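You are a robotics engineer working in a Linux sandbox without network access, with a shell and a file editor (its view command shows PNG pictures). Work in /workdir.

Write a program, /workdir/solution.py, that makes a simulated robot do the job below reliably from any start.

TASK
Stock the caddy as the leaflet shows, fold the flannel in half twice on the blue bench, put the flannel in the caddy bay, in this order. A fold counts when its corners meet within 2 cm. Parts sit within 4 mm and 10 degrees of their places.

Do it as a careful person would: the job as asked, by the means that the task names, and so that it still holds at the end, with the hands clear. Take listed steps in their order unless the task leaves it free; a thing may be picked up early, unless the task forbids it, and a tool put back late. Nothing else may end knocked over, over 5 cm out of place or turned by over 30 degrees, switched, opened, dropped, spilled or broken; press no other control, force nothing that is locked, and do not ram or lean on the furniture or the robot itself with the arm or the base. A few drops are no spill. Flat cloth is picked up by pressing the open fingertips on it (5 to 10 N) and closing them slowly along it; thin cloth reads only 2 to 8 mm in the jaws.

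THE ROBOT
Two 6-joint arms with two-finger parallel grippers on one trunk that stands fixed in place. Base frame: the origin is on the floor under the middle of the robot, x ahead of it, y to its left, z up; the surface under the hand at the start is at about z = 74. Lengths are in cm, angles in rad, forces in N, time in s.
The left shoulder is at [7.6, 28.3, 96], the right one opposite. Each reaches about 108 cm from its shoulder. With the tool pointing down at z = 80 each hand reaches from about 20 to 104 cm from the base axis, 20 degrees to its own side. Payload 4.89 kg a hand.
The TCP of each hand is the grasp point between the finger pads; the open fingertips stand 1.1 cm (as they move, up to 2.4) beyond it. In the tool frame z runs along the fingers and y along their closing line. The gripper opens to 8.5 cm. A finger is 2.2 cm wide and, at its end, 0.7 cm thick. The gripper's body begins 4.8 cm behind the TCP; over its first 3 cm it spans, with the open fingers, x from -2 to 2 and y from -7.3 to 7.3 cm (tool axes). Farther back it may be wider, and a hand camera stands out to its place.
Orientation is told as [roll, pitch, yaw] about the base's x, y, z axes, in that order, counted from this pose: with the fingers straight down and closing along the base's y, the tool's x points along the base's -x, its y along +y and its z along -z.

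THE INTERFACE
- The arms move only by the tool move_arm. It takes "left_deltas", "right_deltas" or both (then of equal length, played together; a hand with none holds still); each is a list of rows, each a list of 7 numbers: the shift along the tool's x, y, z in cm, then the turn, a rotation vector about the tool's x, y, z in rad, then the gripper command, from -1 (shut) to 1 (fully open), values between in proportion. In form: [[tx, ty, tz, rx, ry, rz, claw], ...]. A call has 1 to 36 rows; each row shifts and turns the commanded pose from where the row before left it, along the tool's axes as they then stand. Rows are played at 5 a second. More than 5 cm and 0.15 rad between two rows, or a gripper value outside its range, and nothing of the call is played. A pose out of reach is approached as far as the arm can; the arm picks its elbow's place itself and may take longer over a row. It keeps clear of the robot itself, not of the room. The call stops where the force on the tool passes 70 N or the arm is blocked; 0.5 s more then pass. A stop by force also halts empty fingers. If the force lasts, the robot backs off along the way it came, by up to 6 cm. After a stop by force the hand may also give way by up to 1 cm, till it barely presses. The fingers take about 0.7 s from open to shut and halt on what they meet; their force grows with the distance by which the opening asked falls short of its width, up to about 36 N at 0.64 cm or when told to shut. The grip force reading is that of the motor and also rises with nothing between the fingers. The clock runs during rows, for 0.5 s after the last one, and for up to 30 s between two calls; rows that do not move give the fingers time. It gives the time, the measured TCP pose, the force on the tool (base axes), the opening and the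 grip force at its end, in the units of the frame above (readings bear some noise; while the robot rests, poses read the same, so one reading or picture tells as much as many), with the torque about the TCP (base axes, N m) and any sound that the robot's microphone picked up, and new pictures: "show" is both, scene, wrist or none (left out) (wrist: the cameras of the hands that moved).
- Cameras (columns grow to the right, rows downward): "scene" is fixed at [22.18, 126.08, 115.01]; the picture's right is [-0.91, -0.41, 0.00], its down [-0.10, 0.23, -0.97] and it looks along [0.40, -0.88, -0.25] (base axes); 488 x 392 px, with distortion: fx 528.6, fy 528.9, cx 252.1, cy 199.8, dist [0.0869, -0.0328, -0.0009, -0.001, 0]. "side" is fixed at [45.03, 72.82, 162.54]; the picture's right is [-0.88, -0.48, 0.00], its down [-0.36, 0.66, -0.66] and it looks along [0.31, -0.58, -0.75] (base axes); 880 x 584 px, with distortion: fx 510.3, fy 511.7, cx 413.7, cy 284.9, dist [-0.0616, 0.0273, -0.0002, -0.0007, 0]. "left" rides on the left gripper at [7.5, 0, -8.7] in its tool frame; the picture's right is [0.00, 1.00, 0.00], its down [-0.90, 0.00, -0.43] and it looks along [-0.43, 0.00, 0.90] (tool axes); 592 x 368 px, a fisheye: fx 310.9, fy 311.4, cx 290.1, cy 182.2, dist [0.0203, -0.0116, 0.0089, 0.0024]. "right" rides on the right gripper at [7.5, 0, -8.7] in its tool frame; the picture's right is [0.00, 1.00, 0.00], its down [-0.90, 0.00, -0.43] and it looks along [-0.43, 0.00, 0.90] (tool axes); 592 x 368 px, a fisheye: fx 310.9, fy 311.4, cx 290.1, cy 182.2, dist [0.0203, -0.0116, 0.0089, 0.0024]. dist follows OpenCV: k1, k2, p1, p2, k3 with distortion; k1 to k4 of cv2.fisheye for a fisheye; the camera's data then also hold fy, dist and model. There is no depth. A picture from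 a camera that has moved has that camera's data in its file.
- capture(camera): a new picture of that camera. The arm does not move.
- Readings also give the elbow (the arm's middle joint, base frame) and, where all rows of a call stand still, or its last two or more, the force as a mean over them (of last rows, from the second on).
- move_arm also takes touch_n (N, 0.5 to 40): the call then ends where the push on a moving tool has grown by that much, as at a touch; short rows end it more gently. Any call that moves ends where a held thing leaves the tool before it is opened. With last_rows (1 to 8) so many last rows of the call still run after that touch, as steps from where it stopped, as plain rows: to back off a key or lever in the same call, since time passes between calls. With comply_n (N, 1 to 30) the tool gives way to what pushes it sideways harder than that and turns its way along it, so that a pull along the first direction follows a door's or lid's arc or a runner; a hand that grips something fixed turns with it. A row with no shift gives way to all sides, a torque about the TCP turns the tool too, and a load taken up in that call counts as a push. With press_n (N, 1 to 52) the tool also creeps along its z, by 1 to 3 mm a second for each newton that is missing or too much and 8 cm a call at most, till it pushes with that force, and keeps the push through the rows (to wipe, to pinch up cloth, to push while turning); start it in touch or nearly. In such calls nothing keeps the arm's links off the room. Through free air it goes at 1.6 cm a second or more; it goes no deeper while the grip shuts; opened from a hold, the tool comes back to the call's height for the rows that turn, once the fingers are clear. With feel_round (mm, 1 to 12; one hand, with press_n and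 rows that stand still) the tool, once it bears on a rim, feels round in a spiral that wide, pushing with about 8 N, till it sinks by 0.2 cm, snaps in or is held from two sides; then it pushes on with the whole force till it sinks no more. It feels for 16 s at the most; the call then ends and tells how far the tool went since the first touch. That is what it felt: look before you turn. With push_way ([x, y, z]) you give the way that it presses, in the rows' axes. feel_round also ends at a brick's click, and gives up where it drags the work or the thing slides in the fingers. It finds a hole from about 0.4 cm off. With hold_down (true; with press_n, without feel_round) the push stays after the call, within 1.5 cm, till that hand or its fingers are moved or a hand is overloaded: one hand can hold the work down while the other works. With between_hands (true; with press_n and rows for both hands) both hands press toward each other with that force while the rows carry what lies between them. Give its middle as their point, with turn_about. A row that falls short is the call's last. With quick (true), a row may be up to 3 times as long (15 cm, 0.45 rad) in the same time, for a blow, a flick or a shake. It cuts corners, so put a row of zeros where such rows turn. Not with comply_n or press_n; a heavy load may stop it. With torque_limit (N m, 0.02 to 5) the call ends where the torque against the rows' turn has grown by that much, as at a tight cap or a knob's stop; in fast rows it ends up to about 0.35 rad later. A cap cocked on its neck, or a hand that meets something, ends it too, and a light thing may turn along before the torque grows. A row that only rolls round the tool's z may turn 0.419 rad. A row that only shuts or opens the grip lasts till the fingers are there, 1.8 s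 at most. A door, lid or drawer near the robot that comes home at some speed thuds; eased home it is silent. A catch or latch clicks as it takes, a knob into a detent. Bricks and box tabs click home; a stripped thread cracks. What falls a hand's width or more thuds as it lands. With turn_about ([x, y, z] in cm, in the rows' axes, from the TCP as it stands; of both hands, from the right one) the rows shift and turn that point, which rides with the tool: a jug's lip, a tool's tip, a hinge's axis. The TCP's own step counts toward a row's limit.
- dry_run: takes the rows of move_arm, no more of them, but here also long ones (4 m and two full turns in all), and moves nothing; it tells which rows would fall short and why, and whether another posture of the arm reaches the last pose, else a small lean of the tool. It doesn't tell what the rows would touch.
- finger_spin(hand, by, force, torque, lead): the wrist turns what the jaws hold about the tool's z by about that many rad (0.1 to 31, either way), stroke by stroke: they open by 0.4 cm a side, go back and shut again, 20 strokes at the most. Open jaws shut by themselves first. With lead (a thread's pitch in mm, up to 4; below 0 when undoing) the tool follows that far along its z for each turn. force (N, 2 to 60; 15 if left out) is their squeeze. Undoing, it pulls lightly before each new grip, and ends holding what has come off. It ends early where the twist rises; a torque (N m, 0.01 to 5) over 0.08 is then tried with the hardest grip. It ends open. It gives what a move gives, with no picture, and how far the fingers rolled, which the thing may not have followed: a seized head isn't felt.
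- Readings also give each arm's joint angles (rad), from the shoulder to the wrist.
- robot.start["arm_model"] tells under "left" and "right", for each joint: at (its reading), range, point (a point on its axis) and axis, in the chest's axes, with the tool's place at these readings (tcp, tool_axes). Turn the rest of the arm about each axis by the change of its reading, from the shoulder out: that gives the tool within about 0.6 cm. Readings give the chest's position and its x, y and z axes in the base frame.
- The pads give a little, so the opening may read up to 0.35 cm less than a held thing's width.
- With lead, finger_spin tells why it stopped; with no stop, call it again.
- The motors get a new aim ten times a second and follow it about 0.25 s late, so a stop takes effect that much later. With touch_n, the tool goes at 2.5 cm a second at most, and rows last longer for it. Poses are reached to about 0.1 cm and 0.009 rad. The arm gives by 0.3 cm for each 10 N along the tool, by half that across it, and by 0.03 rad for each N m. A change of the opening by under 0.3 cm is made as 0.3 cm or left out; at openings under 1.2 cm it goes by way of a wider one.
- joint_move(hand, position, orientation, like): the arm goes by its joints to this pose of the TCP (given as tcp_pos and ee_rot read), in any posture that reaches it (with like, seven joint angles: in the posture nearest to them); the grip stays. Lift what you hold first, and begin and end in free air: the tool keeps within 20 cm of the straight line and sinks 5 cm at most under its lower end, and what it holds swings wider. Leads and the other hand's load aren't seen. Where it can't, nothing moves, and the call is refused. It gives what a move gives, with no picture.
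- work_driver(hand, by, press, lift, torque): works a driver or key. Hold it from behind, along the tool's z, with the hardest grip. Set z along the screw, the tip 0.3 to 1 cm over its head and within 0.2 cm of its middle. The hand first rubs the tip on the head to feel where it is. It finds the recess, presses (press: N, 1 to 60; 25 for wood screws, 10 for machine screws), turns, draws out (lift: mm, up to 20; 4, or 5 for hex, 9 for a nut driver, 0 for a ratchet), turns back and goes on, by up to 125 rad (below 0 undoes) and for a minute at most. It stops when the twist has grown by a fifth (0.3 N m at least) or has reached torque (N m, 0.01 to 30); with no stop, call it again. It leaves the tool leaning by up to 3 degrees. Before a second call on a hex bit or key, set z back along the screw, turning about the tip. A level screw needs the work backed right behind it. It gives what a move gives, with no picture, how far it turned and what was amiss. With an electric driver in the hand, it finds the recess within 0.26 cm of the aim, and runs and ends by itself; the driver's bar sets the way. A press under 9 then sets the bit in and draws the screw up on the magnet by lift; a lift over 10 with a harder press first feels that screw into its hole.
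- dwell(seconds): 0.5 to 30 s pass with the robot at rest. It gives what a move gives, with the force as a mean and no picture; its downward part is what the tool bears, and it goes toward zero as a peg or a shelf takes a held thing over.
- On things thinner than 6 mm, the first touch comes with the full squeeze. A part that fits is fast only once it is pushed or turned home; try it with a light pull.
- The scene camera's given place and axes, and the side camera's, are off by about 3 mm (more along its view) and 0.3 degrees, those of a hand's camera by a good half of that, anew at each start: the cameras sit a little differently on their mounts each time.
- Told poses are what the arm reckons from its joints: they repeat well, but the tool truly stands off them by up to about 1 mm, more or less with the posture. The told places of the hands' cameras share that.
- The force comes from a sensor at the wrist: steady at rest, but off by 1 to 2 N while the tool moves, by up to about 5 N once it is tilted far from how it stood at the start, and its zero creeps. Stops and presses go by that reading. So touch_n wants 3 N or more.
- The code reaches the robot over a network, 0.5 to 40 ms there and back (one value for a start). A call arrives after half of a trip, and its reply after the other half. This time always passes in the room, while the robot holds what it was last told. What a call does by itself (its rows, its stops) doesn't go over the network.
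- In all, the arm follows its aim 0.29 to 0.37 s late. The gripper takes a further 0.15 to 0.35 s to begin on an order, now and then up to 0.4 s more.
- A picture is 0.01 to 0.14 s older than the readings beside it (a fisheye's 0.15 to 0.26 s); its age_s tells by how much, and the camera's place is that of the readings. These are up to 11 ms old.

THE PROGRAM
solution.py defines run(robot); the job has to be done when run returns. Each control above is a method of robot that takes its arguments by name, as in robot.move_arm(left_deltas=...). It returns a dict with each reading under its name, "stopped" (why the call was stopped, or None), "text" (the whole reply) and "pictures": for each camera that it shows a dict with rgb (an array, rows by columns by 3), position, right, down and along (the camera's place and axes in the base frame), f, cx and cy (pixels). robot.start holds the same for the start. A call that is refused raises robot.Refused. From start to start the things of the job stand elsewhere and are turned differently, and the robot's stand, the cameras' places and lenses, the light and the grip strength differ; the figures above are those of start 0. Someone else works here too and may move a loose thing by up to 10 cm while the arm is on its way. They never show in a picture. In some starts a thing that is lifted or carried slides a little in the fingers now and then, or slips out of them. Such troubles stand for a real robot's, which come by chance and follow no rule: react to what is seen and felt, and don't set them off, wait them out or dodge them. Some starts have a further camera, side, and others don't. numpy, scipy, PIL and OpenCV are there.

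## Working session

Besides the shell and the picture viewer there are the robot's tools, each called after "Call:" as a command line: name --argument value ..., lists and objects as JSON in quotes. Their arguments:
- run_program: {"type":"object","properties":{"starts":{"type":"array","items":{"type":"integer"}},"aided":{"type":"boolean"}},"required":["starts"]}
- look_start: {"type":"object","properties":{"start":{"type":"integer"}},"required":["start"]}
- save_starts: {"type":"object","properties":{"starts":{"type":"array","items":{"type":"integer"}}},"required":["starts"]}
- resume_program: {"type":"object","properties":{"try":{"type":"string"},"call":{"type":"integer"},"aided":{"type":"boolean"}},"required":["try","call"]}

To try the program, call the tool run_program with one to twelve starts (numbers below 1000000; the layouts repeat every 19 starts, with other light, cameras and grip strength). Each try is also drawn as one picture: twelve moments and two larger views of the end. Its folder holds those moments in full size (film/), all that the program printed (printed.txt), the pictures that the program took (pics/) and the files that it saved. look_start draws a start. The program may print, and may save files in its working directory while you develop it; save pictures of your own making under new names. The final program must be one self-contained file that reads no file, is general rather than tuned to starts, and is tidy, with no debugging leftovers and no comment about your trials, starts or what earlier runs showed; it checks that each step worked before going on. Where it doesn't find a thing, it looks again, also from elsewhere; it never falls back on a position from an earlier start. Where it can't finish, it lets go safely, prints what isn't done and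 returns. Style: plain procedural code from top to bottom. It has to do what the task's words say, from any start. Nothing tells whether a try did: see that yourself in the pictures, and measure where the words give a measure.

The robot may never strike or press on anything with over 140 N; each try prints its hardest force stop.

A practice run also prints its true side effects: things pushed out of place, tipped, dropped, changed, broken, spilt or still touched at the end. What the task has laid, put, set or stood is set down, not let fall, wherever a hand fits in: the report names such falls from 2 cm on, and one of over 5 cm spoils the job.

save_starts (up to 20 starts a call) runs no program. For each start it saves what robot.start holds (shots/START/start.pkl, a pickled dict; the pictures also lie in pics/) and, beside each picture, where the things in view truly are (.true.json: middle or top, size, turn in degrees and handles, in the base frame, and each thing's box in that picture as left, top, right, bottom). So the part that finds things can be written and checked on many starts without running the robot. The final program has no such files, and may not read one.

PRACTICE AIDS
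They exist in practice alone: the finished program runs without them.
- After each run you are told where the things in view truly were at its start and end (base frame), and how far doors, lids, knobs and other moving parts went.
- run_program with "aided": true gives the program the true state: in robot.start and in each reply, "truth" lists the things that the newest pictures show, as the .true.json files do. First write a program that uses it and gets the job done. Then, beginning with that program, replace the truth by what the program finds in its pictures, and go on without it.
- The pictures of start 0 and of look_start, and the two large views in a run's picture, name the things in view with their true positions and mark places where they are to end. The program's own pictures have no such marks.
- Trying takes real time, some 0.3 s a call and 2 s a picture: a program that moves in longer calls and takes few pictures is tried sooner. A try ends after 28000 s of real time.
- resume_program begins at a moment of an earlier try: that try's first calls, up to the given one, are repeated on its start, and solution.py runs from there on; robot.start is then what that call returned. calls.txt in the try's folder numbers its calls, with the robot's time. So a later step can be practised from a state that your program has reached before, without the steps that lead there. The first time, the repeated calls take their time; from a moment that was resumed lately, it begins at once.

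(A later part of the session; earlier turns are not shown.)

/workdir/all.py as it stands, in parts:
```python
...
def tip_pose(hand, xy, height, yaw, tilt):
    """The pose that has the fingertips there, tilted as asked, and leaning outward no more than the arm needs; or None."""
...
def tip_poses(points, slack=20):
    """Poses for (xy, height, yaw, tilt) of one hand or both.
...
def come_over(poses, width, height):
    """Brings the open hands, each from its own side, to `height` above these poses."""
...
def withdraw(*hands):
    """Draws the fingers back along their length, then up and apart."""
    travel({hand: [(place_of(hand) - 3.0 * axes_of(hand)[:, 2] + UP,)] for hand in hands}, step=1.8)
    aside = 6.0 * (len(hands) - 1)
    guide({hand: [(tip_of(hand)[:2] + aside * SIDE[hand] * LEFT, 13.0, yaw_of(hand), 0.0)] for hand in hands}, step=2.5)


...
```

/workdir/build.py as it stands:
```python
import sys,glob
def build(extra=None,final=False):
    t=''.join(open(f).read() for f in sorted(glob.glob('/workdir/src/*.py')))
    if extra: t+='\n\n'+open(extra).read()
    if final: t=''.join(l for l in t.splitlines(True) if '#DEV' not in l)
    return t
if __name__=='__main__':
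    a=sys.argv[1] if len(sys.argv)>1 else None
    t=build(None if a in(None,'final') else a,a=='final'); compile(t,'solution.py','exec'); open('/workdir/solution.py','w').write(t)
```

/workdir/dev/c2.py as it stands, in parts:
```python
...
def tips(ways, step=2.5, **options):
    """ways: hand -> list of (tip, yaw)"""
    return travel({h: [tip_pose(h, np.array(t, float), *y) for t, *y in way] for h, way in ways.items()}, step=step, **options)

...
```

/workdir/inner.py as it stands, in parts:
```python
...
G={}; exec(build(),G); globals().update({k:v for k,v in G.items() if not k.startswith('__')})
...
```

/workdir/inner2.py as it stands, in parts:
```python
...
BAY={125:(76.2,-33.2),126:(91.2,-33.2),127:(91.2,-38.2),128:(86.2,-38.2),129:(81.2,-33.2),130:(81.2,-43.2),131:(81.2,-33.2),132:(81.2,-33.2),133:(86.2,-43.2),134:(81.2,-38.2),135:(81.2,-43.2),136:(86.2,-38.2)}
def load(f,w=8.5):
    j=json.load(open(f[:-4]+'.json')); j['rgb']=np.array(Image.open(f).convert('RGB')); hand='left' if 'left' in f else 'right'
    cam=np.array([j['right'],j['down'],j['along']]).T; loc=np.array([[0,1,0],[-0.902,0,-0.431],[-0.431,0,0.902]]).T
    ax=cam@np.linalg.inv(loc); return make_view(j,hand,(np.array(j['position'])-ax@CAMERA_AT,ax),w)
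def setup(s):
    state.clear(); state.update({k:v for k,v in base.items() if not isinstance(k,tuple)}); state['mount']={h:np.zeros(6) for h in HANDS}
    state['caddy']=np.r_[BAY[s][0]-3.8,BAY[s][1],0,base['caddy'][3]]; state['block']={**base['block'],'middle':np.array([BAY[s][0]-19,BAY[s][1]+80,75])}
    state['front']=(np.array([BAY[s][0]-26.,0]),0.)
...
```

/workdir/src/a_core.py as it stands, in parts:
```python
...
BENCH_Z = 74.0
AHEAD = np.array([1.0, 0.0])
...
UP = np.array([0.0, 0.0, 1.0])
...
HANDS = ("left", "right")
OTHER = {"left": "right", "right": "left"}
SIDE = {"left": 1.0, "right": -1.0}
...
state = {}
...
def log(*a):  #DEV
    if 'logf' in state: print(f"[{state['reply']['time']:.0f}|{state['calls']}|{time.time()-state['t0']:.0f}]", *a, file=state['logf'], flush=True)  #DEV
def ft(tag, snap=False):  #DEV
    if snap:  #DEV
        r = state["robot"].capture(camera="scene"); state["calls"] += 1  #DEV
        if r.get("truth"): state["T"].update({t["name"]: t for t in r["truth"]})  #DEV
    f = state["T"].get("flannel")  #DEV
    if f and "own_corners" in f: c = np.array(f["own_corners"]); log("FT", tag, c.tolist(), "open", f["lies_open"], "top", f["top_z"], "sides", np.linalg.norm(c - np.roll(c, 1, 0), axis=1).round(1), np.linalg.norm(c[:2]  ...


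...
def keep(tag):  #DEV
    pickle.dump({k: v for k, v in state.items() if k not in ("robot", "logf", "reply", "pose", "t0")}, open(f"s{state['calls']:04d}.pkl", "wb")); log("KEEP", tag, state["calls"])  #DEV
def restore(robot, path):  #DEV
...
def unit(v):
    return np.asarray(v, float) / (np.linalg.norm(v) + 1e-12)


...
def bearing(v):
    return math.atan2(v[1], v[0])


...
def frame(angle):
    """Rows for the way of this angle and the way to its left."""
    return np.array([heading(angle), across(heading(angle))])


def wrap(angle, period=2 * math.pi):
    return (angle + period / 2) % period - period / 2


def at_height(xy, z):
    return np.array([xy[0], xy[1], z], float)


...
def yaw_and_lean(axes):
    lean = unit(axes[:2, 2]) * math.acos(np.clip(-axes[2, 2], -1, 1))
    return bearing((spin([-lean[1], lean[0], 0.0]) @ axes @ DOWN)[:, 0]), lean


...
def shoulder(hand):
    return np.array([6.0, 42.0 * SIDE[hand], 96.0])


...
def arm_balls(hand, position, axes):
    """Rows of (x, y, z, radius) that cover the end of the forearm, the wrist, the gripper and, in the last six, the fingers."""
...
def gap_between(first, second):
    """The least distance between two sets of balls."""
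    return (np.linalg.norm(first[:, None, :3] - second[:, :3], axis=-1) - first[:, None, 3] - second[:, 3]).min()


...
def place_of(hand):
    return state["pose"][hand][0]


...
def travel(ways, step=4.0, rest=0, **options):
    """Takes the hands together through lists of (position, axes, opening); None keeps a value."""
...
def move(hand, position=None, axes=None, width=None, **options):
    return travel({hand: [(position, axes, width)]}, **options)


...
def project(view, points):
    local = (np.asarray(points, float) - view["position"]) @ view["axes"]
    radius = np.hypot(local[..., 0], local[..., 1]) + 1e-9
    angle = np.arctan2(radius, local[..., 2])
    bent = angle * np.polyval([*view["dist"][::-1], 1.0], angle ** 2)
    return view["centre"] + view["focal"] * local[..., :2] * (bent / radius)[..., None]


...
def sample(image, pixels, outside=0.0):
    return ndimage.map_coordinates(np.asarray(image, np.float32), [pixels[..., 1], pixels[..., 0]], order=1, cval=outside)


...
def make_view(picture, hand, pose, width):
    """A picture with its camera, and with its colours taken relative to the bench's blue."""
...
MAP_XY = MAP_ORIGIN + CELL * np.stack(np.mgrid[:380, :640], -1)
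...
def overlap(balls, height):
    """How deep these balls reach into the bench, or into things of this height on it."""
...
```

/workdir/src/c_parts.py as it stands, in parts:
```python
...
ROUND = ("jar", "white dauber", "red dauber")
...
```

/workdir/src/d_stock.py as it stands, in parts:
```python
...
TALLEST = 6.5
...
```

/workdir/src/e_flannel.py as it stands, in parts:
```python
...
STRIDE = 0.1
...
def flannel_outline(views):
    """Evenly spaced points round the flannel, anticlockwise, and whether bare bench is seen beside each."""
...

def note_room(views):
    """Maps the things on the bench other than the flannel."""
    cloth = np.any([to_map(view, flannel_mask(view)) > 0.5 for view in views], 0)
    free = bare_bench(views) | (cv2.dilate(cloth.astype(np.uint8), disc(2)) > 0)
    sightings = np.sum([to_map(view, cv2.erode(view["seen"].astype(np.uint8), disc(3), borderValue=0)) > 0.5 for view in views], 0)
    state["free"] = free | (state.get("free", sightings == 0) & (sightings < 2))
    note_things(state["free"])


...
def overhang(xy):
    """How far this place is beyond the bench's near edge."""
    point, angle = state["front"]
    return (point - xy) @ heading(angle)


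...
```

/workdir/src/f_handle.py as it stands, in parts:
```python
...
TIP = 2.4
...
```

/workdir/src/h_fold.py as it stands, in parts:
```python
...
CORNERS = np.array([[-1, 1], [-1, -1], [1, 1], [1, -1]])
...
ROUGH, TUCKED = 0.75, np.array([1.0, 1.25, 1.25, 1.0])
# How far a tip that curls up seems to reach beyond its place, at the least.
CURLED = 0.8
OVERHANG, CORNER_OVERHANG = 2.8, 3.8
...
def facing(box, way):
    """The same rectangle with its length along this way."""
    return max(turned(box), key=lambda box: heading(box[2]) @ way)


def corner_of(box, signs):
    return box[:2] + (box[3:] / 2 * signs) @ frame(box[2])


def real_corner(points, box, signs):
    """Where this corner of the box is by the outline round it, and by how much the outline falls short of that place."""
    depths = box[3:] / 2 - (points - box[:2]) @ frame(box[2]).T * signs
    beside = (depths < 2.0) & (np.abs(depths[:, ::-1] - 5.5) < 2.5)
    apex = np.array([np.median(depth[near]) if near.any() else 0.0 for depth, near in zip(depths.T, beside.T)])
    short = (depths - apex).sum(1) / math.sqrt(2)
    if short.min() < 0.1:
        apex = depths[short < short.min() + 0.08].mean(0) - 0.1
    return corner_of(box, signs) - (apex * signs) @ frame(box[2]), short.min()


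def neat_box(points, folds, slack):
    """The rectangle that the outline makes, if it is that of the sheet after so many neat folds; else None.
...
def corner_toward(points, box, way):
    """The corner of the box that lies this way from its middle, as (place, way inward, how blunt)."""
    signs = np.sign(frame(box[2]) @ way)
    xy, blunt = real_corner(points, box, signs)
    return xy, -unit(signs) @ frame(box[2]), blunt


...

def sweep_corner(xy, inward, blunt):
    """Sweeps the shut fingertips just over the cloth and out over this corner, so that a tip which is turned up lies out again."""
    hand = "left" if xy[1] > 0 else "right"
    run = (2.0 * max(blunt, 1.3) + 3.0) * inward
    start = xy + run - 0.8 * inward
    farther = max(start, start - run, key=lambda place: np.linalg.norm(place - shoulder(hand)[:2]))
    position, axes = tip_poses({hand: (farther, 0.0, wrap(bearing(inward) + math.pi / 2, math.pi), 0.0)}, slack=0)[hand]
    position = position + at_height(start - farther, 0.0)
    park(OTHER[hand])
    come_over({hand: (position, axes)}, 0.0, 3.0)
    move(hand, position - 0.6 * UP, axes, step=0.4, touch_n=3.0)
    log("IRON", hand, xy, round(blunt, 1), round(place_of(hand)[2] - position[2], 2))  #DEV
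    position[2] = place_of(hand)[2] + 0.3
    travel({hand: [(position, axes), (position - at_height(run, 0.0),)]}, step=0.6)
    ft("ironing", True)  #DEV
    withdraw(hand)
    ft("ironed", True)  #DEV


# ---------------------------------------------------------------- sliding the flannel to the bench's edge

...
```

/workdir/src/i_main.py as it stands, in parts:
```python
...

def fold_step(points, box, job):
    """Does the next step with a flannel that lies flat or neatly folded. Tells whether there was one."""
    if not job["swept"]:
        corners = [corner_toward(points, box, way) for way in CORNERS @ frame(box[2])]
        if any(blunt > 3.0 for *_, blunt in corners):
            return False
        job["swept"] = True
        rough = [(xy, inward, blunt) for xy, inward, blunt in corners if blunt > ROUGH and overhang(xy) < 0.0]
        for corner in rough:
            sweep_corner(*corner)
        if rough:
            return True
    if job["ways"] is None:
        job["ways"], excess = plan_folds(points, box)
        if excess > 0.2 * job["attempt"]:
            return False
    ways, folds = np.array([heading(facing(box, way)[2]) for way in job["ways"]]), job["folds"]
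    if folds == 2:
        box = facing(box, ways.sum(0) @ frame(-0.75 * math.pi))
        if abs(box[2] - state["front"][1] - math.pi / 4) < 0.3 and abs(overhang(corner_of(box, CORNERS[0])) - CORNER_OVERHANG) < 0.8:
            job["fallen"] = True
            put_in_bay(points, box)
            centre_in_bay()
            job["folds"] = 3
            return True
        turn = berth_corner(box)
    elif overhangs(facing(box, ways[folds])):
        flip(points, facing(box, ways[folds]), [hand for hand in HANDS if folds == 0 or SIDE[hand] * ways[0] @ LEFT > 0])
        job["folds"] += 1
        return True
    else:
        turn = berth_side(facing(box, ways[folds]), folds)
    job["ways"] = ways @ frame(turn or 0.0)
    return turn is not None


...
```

```bash
cd /workdir && python3 - <<'E'
def sub(f,a,b):
    t=open(f).read(); assert t.count(a)==1,(f,a,t.count(a)); open(f,'w').write(t.replace(a,b))
f='src/h_fold.py'
sub(f,'''    short = (depths - apex).sum(1) / math.sqrt(2)
    if short.min() < 0.1:
        apex = depths[short < short.min() + 0.08].mean(0) - 0.1
    return corner_of(box, signs) - (apex * signs) @ frame(box[2]), short.min()
''','''    return corner_of(box, signs) - (apex * signs) @ frame(box[2]), (depths - apex).sum(1).min() / math.sqrt(2)
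''')
sub(f,'CURLED = 0.8','CURLED = 0.5')
t=open(f).read(); a=t.index('def sweep_corner'); b=t.index('# ---------------------------------------------------------------- sliding')
t=t[:a]+'''def holding_down(hand, start, inward, balls):
    """A pose that has this hand's fingertips on the cloth inward of `start`, clear of things and of the other arm's balls; or None."""
    for lean, gap in itertools.product(np.arange(0.0, 0.55, 0.1), (7.0, 8.5)):
        pose = tip_pose(hand, start + gap * inward, 0.0, bearing(-inward), -lean * inward)
        if pose and gap_between(balls, arm_balls(hand, *pose)) > 1.0 and overlap(arm_balls(hand, *pose)[:-6], TALLEST) == 0:
            return pose
    return None


def sweep_corner(xy, inward, blunt):
    """Sweeps the shut fingertips just over the cloth and out over this corner, so that a tip which is turned up lies out again.

    The other hand holds the flannel down meanwhile, since the lightest touch would drag it along.
    """
    hand = "left" if inward[1] < 0 else "right"
    run = (2.0 * max(blunt, 1.3) + 3.0) * inward
    start = xy + run - 0.8 * inward
    farther = max(start, start - run, key=lambda place: np.linalg.norm(place - shoulder(hand)[:2]))
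    pose = tip_pose(hand, farther, 0.0, wrap(bearing(inward) + math.pi / 2, math.pi), 0.0)
    pose = pose and (pose[0] + at_height(start - farther, 0.0), pose[1])
    poses = {OTHER[hand]: pose and holding_down(OTHER[hand], start, inward, arm_balls(hand, *pose)), hand: pose}
    if not all(poses.values()):
        log("NOSWEEP", xy, inward)  #DEV
        return
    come_over(poses, 0.0, 3.0)
    for each, (position, axes) in poses.items():
        move(each, position - 0.6 * UP, axes, step=0.4, touch_n=3.0)
        if each != hand:
            move(each, rest=2, press_n=7.0, hold_down=True)
    log("IRON", hand, xy, round(blunt, 1), round(place_of(hand)[2] - position[2], 2))  #DEV
    ft("pinned", True)  #DEV
    position[2] = place_of(hand)[2] + 0.25
    travel({hand: [(position, axes), (position - at_height(run, 0.0),)]}, step=0.6)
    ft("ironing", True)  #DEV
    withdraw(*HANDS)
    ft("ironed", True)  #DEV


def hem_turned_back(box):
    """Whether the last pictures show a sharp line across the far half of this box, as where the top layer's hem lies turned back."""
    grid = np.stack(np.meshgrid(np.arange(-0.8, box[3] / 2 - 1.0, STRIDE), np.arange(2.5 - box[4] / 2, box[4] / 2 - 2.5, STRIDE)), -1)
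    points = np.dstack([box[:2] + grid @ frame(box[2]), np.full(grid.shape[:2], BENCH_Z)])
    shades = [np.log(sample(view["rgb"][..., 0], project(view, points)) + 5.0) for view in state["views"]]
    lines = [np.abs(ndimage.gaussian_filter(shade, (8.0, 2.0), order=(0, 2)))[:, 8:-8].max(1) / STRIDE ** 2 for shade in shades]
    log("HEM", np.percentile(lines, 75, axis=1))  #DEV
    return np.percentile(lines, 75, axis=1).min() > 0.45


'''+t[b:]
open(f,'w').write(t)
sub('src/e_flannel.py','''    note_room(views)
    ft("overview")''','''    note_room(views)
    state["views"] = views
    ft("overview")''')
sub('src/a_core.py','("robot", "logf", "reply", "pose", "t0")','("robot", "logf", "reply", "pose", "t0", "views")')
f='src/i_main.py'
t=open(f).read(); a=t.index('def fold_step'); b=t.index('    if job["ways"] is None:')
t=t[:a]+'''def rough_corners(points, box, job):
    """The corners to sweep: the flat sheet's blunt ones, or those that a fold has just laid on top. None if sweeping cannot help."""
    if job["folds"] == 0:
        corners = [corner_toward(points, box, way) for way in CORNERS @ frame(box[2])]
        if any(blunt > 3.0 for *_, blunt in corners):
            return None
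        return [(xy, inward, blunt) for xy, inward, blunt in corners if blunt > ROUGH and overhang(xy) < 0.0]
    if job["folds"] == 1 and hem_turned_back(facing(box, job["ways"][0])):
        return None
    return [corner_toward(points, box, signs @ job["ways"]) for signs in ((1, 1), (1, -1))[:3 - job["folds"]]]


def fold_step(points, box, job):
    """Does the next step with a flannel that lies flat or neatly folded. Tells whether there was one."""
    if not job["swept"]:
        corners, job["swept"] = rough_corners(points, box, job), True
        for corner in corners or ():
            sweep_corner(*corner)
        if corners != []:
            return corners is not None
'''+t[b:]
open(f,'w').write(t)
sub(f,'job["folds"] += 1','job.update(folds=folds + 1, swept=False)')
E
cat > geo.py <<'E'
exec(open('inner2.py').read().split("if __name__")[0])
setup(129)
class Stop(Exception): pass
def co(poses,*a):
    first=tip_poses({hand: (position + TIP * axes[:, 2] + SIDE[hand] * np.array([0,7,0]), 10.0, *yaw_and_lean(axes)) for hand, (position, axes) in poses.items()})
    raise Stop(poses)
G['come_over']=co
state['room']=np.full(MAP_XY.shape[:2],20.); state['inside']=np.full(MAP_XY.shape[:2],20.)
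for front in (49.7,54.7,59.7,64.7,69.7):
    out=[]
    for (dx,y,ix,iy) in ((26,17,-1,-1),(26,-17,-1,1),(31,15,-1,-1),(31,-15,-1,1),(31,8,-1,-1),(31,-8,-1,1),(36,16,-1,-1),(36,-16,-1,1),(2,16,1,-1),(2,-16,1,1)):
        xy=np.array([front+dx,y],float); inw=unit([ix,iy])
        try: sweep_corner(xy,inw,0.3); out.append('none')
        except Stop as e:
            p=e.args[0]; hs=list(p); tips=[p[h][0]+TIP*p[h][1][:,2] for h in hs]
            out.append('%.1f/%.1f/%.1f'%(np.linalg.norm(tips[0]-tips[1]),*[np.linalg.norm(yaw_and_lean(p[h][1])[1]) for h in hs]))
        except Trouble: out.append('TR')
    print(front,*[o.ljust(12) for o in out])
G['log']=lambda *a: print(*a,end=' ') if a[0]=='HEM' else None
for s in BAY:
    fs=sorted(glob.glob(f'runs/055_start{s}/pics/*.png')); b=[os.path.basename(f) for f in fs]
    i=max(i for i in range(1,len(fs)) if all('right' in b[i-k] for k in range(3)))
    setup(s); state['views']=vs=[load(fs[i-17]),load(fs[i-16])]; pts,_=flannel_outline(vs); print(s,hem_turned_back(facing(neat_box(pts,1,1.3),AHEAD)))
for d in sorted(glob.glob('runs/04[59]_*')+glob.glob('runs/05[34]_*')):
    looks=[]; last=0
    for l in open(d+'/log.txt'):
        m=re.search(r'\|(\d+)\|\d+\] +look',l)
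        if m: looks.append(int(m.group(1)))
        m=re.search(r'\|(\d+)\|\d+\] ROUND \d+ folds (\d)',l)
        if m:
            n,fo=int(m.group(1)),int(m.group(2))
            if fo==1 and last==0:
                state.clear(); state.update(pickle.load(open(f'{d}/s{n:04d}.pkl','rb')))
                state['views']=vs=[make_view(*pickle.load(open(f'{d}/v{k:04d}.pkl','rb'))[:4]) for k in looks[-2:]]
                box=neat_box(flannel_outline(vs)[0],1,1.3)
                if box is not None: print(d[-3:],hem_turned_back(facing(box,AHEAD)),end='; ')
            last=fo
E
python3 geo.py
```

```text
49.7 8.5/0.4/0.0  8.5/0.4/0.0  8.5/0.4/0.0  8.5/0.4/0.0  8.5/0.4/0.0  8.5/0.4/0.0  8.5/0.4/0.0  8.5/0.4/0.0  8.5/0.4/0.0  8.5/0.4/0.0 
54.7 8.5/0.4/0.0  8.5/0.4/0.0  8.5/0.4/0.0  8.5/0.4/0.0  8.5/0.4/0.0  8.5/0.4/0.0  8.5/0.4/0.0  8.5/0.4/0.0  8.5/0.4/0.0  8.5/0.4/0.0 
59.7 8.5/0.4/0.0  8.5/0.4/0.0  8.5/0.4/0.0  8.5/0.4/0.0  8.5/0.4/0.0  8.5/0.4/0.0  8.5/0.4/0.1  8.5/0.4/0.1  8.5/0.4/0.0  8.5/0.4/0.0 
64.7 8.5/0.4/0.0  8.5/0.4/0.0  8.5/0.4/0.1  8.5/0.4/0.1  8.5/0.4/0.2  8.5/0.4/0.2  none         none         8.5/0.4/0.0  8.5/0.4/0.0 
69.7 8.5/0.4/0.1  8.5/0.4/0.1  none         none         none         none         none         none         8.5/0.4/0.0  8.5/0.4/0.0 
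HEM [0.17 0.25] 125 False
HEM [0.16 0.2 ] 126 False
HEM [0.19 0.22] 127 False
HEM [0.25 0.27] 128 False
HEM [0.21 0.2 ] 129 False
HEM [0.18 0.15] 130 False
HEM [0.71 0.88] 131 True
HEM [0.25 0.28] 132 False
HEM [0.16 0.15] 133 False
HEM [0.21 0.2 ] 134 False
HEM [0.16 0.18] 135 False
HEM [0.14 0.18] 136 False
HEM [0.2  0.19] 105 False; HEM [0.14 0.19] t90 False; HEM [0.21 0.21] t91 False; HEM [0.16 0.22] t92 False; HEM [0.17 0.18] t93 False; HEM [0.16 0.24] t95 False; HEM [0.18 0.22] 101 False; HEM [0.22 0.25] 101 False; HEM [0.21 0.16] 102 False; HEM [0.22 0.24] 107 False; HEM [0.17 0.19] t96 False; HEM [0.18 0.19] t96 False; HEM [0.18 0.17] t97 False; HEM [0.24 0.15] t98 False; HEM [0.17 0.16] t99 False; HEM [0.24 0.16] 109 False; HEM [0.15 0.16] 110 False; HEM [0.26 0.15] 111 False; HEM [0.18 0.14] 112 False; HEM [0.17 0.2 ] 113 False; HEM [0.2  0.21] 114 False; HEM [0.23 0.2 ] 115 False; HEM [0.22 0.21] 115 False; HEM [0.18 0.2 ] 116 False; HEM [0.16 0.16] 117 False; HEM [0.24 0.19] 118 False; HEM [0.23 0.17] 119 False; HEM [0.22 0.17] 119 False; HEM [0.18 0.16] 120 False; HEM [0.19 0.19] 121 False; HEM [0.18 0.19] 121 False; HEM [0.16 0.14] 122 False; HEM [0.19 0.21] 123 False; HEM [0.18 0.25] 123 False; HEM [0.14 0.15] 124 False; 
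```

```bash
cd /workdir && wc -l src/*.py && cat b.sh && cat dev/m4.py
```

```text
   406 src/a_core.py
   108 src/b_caddy.py
   156 src/c_parts.py
   410 src/d_stock.py
   207 src/e_flannel.py
   250 src/f_handle.py
   195 src/g_spread.py
   485 src/h_fold.py
   107 src/i_main.py
  2324 total
#!/bin/bash
cd /workdir; cat "$@" > dev/_x.py; python3 build.py dev/_x.py
import traceback
real_run = run
def run(robot):
    state["rounds"] = 36
    try:
        real_run(robot)
    except Exception:
        log("CRASH", traceback.format_exc())
```

```bash
cd /workdir && cat src/g_spread.py src/i_main.py
```

```text
# ---------------------------------------------------------------- spreading the flannel

HEM = 3.4


def plan_pair(pair):
    """The cheapest way for both hands to take these two spots and then stand side by side, as (cost, spots, poses)."""
    options = [(math.inf, None, None)]
    for first, second in (pair, pair[::-1]):
        turn = wrap(bearing(first[0] - second[0]) - math.pi / 2)
        if abs(turn) < 1.8:
            spots = {"left": first, "right": second}
            cost, poses = plan_pinch(spots, {hand: turn - SIDE[hand] * math.pi / 2 for hand in HANDS}, (0.0, -0.35, 0.35))
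            options.append((cost + 0.3 * abs(turn), spots, poses))
    return min(options, key=lambda option: option[0])


def hold_of_both(about, one_edge):
    """The middle between the hands, the angle away from the robot that is square to them plus `about`, and the hold for that angle.

    Hands that hold `one_edge` each turn their bit of it square to the line between them.
    """
    gap = (tip_of("left") - tip_of("right"))[:2]
    middle, angle = tip_of("right")[:2] + gap / 2, bearing(-across(gap)) + about
    return middle, angle, {hand: (aside, yaw - one_edge * wrap(state["inward", hand] - angle, math.pi))
                           for hand, (aside, yaw) in hold_of(HANDS, middle, angle).items()}


def lay_out(about, one_edge, shape, tilt):
    """Lays the flannel that both hands hold so that it trails away from the robot, or turned by `about`. Gives the way that it trails."""
    middle, angle, hold = hold_of_both(about, one_edge)
    options = [(-2.5 * abs(slant), hold, angle, state["front"][1] + about + slant) for slant in (0.0, -0.25, 0.25, -0.5, 0.5)]
    return lay_down(middle, options, shape, 5.0, tilt)


def lay_over_edge(offset):
    """Hangs the flannel in front of the bench and draws it up over the near edge, so that no corner tucks under. Gives the way that it trails."""
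    middle, angle, hold = hold_of_both(math.pi, True)
    new_angle, run = state["front"][1] + math.pi, LONG_SIDE - HEM + 2.0
    way, place = heading(new_angle), berth(np.array([0.0, 0.0, 0.0, LONG_SIDE, LONG_SIDE]), 0.0, -2.0)[:2]
    end = place + (HEM - LONG_SIDE / 2) * way + offset * across(way)
    log("place", end, "over edge")  #DEV
    hang(hold, middle, angle, end + (run + 6.0) * way, new_angle, LONG_SIDE + 2.0)
    state["flannel"] = place
    stages = ((run + 6.0, LONG_SIDE - 9.0, 0.0), (run / 2, 0.45 * run, 0.15), (3.0, 2.2, 0.5), (0.0, 1.2, 0.5))
    swing(hold, [(end + run * way, height, new_angle, tilt) for run, height, tilt in stages], step=2.0)
    return way


def is_near_edge(left, right, inward):
    """Whether cloth that lies this way from the hands' places is beyond them once they stand side by side."""
    return across(left - right) @ inward < 0


def lay_sheet(offset=0.0):
    """Lays out the flannel that hangs by one edge, with its middle `offset` toward the left hand, and lets go.

    The sheet is turned over, so that the creases of the pinches stand up and the fingers can stroke them out as they leave.
    """
    near = is_near_edge(tip_of("left")[:2], tip_of("right")[:2], heading(state["inward", "left"]))
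    if near:
        way = lay_over_edge(offset)
    else:
        way = lay_out(0.0, True, ((-4.0, LONG_SIDE - 2.0), (LONG_SIDE / 2,) * 2, offset), 0.5)
    state["held"] = [tip_of(hand)[:2] for hand in HANDS]
    log("TURNED near", near); rel("laid", HANDS)  #DEV
    travel({hand: [(None, None, 1.4), (None, None, 3.0)] for hand in HANDS}, rest=2)
    ends = tip_poses({hand: (tip_of(hand)[:2] - 6.0 * way, 0.3, yaw_of(hand), -0.15 * way) for hand in HANDS})
    travel({hand: [(position + at_height(run * way, rise + np.abs(axes[2, :2]) @ (1.1, 2.2)), axes)
                   for run, rise in ((6.0, 0.4), (4.5, 0.1), (0.0, 0.1))] for hand, (position, axes) in ends.items()}, step=0.6)
    rel("swept", HANDS)  #DEV
    withdraw(*HANDS)


def draw_out(hand):
    """Drags the flannel that one hand holds down toward that hand's side. Gives the way that it trails."""
    start, angle = tip_of(hand)[:2], state["inward", hand]
    hold = hold_of([hand], start, angle)
    twist = hold[hand][1]
    options = [(slant, hold, angle, wrap(math.pi + SIDE[hand] * slant + twist) - twist) for slant in (1.6, 1.3, 1.0, 0.7)]
    return lay_down(start, options, ((0.0, 24.0, 38.5), (3.0, 9.0, 5.0), 0.0), 4.0, 0.2)


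def plan_single(hands, points, real, aims):
    """The best pinch on the outline near one of the (aim, merit) and clear of all corners, as (spots, poses)."""
    inward, tips = inward_ways(points), [corner["tip"] for corner in find_corners(points, real)] + [np.zeros(2)]
    usable = ndimage.minimum_filter1d(real, 21, mode="wrap") & (np.linalg.norm(points[:, None] - tips, axis=-1).min(1) > INSET)
    worth = np.max([merit - 0.5 * np.linalg.norm(points - aim, axis=1) for aim, merit in aims], 0)
    options = [(-math.inf, None, None)]
    for index in sorted(np.nonzero(usable)[0][::10], key=lambda index: -worth[index]):
        for hand in hands if worth[index] > max(option[0] for option in options) else ():
            spots = {hand: (points[index], inward[index])}
            cost, poses = plan_pinch(spots, {hand: 0.0}, (0.0, -0.3, 0.3, -0.6, 0.6))
            options.append((worth[index] - cost - 0.02 * abs(points[index][1] - 30 * SIDE[hand]), spots, poses))
    return max(options, key=lambda option: option[0])[1:]


def beside_corners(points, real, near=None):
    """(aim, merit) on the edges that leave the outline's corners, the farther from the tip the better."""
    return [(corner["apex"] + np.clip(length - 2.0, INSET, 8.0) * arm, corner["score"] + 0.15 * min(length, 10.0))
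            for corner in find_corners(points, real) if near is None or np.linalg.norm(corner["tip"] - near) < 4.0
            for arm, length in zip(corner["arms"], corner["lengths"])]


def open_out(points, real):
    """Draws the flannel out long, takes its far end with the other hand and lays it down with one fold, so that edges show."""
    spots, poses = plan_single(HANDS, points, real, beside_corners(points, real) + [(points[points[:, 0].argmin()], -2.0)])
    for least in (33.0, 30.0, 25.0):
        if spots is None:
            raise Trouble("no edge of the flannel is in reach")
        hand, = spots
        park(OTHER[hand])
        take(spots, poses)
        way, held = draw_out(hand), tip_of(hand)[:2]
        travel({OTHER[hand]: [(*watching_pose(OTHER[hand], held + 30.0 * way, 32.0), OPEN)]}, step=4.8, rest=2)
        points, real = flannel_outline([look(OTHER[hand])])
        farthest = points[((points - held) @ way).argmax()]
        spots, poses = plan_single([OTHER[hand]], points, real, beside_corners(points, real, farthest) + [(farthest, -2.0)])
        log("KITE", round(np.linalg.norm(farthest - held), 1), farthest, spots); ft("kite")  #DEV
        if spots and np.linalg.norm(farthest - held) > least and gap_between(
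                arm_balls(hand, *state["pose"][hand]), arm_balls(OTHER[hand], *poses[OTHER[hand]])) > 3.0:
            take(spots, poses)
            lay_out(math.pi, False, ((-2.0, 4.0, 26.0), (21.0, 20.0, 6.0), 0.0), 0.05)
            state["held"] = [tip_of(hand)[:2] for hand in HANDS]
            release(*HANDS)
            return
        release(hand)


def was_held(edge):
    """Whether this is the line by which the flannel was last laid out."""
    if "held" not in state:
        return False
    first, second = state["held"]
    return all(abs((xy - first) @ across(unit(second - first))) < 4.0 for xy, _ in edge["spots"])


def choose_edge(points, real):
    """The edge that is most worth taking with both hands, with its spots and poses, or None."""
    options = []
    for edge in sorted(find_edges(points, real), key=lambda edge: -edge["span"])[:8]:
        if edge["span"] > 10.0 and not was_held(edge):
            cost, spots, poses = plan_pair(edge["spots"])
            log("edge", [spot[0] for spot in edge["spots"]], round(edge["span"], 1), edge["whole"], round(edge["score"], 1), round(cost, 1))  #DEV
            if poses:
                merit = min(edge["span"], 21.0) + 8.0 * edge["whole"] + 3.0 * edge["score"]
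                merit += 5.0 * is_near_edge(spots["left"][0], *spots["right"])
                options.append((merit - 2.0 * cost, edge, spots, poses))
    return max(options, key=lambda option: option[0])[1:] if options else None


def spread(points, real, afresh):
    """One step toward a flat sheet: lays the flannel out by the best edge that shows, else or `afresh` by two far ends."""
    choice = None if afresh else choose_edge(points, real)
    log("SPREAD", choice and (round(choice[0]["span"], 1), choice[0]["whole"], np.round(choice[0]["insets"], 1)))  #DEV
    if choice is None:
        open_out(points, real)
        return
    edge, spots, poses = choice
    take(spots, poses)
    beyond = 0.0 if edge["whole"] else (SHORT_SIDE + LONG_SIDE) / 4 - INSET - edge["span"] / 2
    lay_sheet(beyond if spots["right"] is edge["spots"][0] else -beyond)


def let_go_safely():
    """Lowers whatever the hands still hold onto a bare part of the bench, and opens them."""
    holding = [hand for hand in HANDS if holds(hand)]
    if holding:
        park(*set(HANDS) - set(holding))
        shift = at_height(free_spot() - np.mean([tip_of(hand)[:2] for hand in holding], 0), 0.0)
        raised = {hand: at_height(place_of(hand), max(place_of(hand)[2], BENCH_Z + 14)) for hand in holding}
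        travel({hand: [(raised[hand],), (raised[hand] + shift,)] for hand in holding}, step=2.5)
        travel({hand: [(at_height(place_of(hand), BENCH_Z + TIP + 0.5),)] for hand in holding}, step=0.5, touch_n=4.0)
        travel({hand: [(None, None, min(opening(hand) + 2.5, OPEN))] for hand in holding}, rest=3)
        withdraw(*holding)


def lower_flannel():
    """After a mishap: lays down what the hands still hold, and takes them up."""
    holding = [hand for hand in HANDS if holds(hand)]
    empty = [hand for hand in HANDS if hand not in holding]
    if empty:
        travel({hand: [(None, None, max(state["asked"][hand], 3.0))] for hand in empty}, rest=2)
        travel({hand: [(place_of(hand) - 4.0 * axes_of(hand)[:, 2] + 4.0 * UP,)] for hand in empty}, step=2.0)
        park(*empty)
    try:
        if len(holding) == 2:
            lay_sheet()
        elif holding:
            draw_out(*holding)
            release(*holding)
    except Trouble:
        let_go_safely()


# ---------------------------------------------------------------- the job

def overhangs(box):
    return all(OVERHANG - 0.9 < overhang(corner_of(box, signs)) < OVERHANG + 0.8 for signs in CORNERS[:2])


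def rough_corners(points, box, job):
    """The corners to sweep: the flat sheet's blunt ones, or those that a fold has just laid on top. None if sweeping cannot help."""
    if job["folds"] == 0:
        corners = [corner_toward(points, box, way) for way in CORNERS @ frame(box[2])]
        if any(blunt > 3.0 for *_, blunt in corners):
            return None
        return [(xy, inward, blunt) for xy, inward, blunt in corners if blunt > ROUGH and overhang(xy) < 0.0]
    if job["folds"] == 1 and hem_turned_back(facing(box, job["ways"][0])):
        return None
    return [corner_toward(points, box, signs @ job["ways"]) for signs in ((1, 1), (1, -1))[:3 - job["folds"]]]


def fold_step(points, box, job):
    """Does the next step with a flannel that lies flat or neatly folded. Tells whether there was one."""
    if not job["swept"]:
        corners, job["swept"] = rough_corners(points, box, job), True
        for corner in corners or ():
            sweep_corner(*corner)
        if corners != []:
            return corners is not None
    if job["ways"] is None:
        job["ways"], excess = plan_folds(points, box)
        if excess > 0.2 * job["attempt"]:
            return False
    ways, folds = np.array([heading(facing(box, way)[2]) for way in job["ways"]]), job["folds"]
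    if folds == 2:
        box = facing(box, ways.sum(0) @ frame(-0.75 * math.pi))
        if abs(box[2] - state["front"][1] - math.pi / 4) < 0.3 and abs(overhang(corner_of(box, CORNERS[0])) - CORNER_OVERHANG) < 0.8:
            job["fallen"] = True
            put_in_bay(points, box)
            centre_in_bay()
            job["folds"] = 3
            return True
        turn = berth_corner(box)
    elif overhangs(facing(box, ways[folds])):
        flip(points, facing(box, ways[folds]), [hand for hand in HANDS if folds == 0 or SIDE[hand] * ways[0] @ LEFT > 0])
        job.update(folds=folds + 1, swept=False)
        return True
    else:
        turn = berth_side(facing(box, ways[folds]), folds)
    job["ways"] = ways @ frame(turn or 0.0)
    return turn is not None


def fold_and_stow():
    """Looks at the flannel, does the next step that its state calls for, and so on until it lies folded in the bay."""
    job = {"folds": 0, "ways": None, "swept": False, "fallen": False, "widest": 0.0, "stale": 0, "attempt": 0}
    job.update(state.get("job", {}))  #DEV
    mishaps = 0
    for _ in range(60):
        if _ >= state.get("rounds", 60): break  #DEV
        try:
            if job["fallen"]:
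                fetch_back()
            job["fallen"] = True
            points, real = overview()
            job["fallen"] = False
            state["job"] = job; keep("round")  #DEV
            share = cv2.contourArea(points.astype(np.float32)) / (SHORT_SIDE * LONG_SIDE)
            log("ROUND", _, "folds", job["folds"], "share", round(share, 2), "stale", job["stale"])  #DEV
            box = neat_box(points, job["folds"], 1.3)
            if box is None or not fold_step(points, box, job):
                stale = 0 if share > job["widest"] + 0.06 or job["ways"] is not None else job["stale"] + 1
                afresh = job["folds"] > 0 or share < 0.35 or stale > 1
                job.update(widest=0.0 if afresh else max(job["widest"], share), stale=0 if afresh else stale,
                           attempt=job["attempt"] + (job["ways"] is not None), folds=0, ways=None, swept=False)
                spread(points, real, afresh)
            if job["folds"] == 3:
                return
        except Trouble as trouble:
            log("TROUBLE", trouble); ft("trouble", True)  #DEV
            lower_flannel()
            mishaps += 1
            if mishaps > 20:
                raise
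    raise Trouble("the flannel is not folded")


def attempt(what, *steps):
    """Does these steps and tells whether they worked. Where one fails, lets go safely and prints what is not done."""
    try:
        for step in steps:
            step()
    except Exception as trouble:
        print(f"Not done: {what} ({trouble}).")
        import traceback; log("GAVEUP", trouble, traceback.format_exc())  #DEV
        let_go_safely()
        return False
    return True


def run(robot):
    begin(robot)
    if attempt("stocking the caddy, folding the flannel and putting it in the bay", stock_caddy):
        home = state["block"]
        attempt("folding the flannel and putting it in the bay", clear_block, find_flannel, find_front, fold_and_stow)
        attempt("putting the daubers' block back", lambda: shift_block(home["middle"][:2], home["yaw"]))
    park(*HANDS)
    ft("END", True)  #DEV
```

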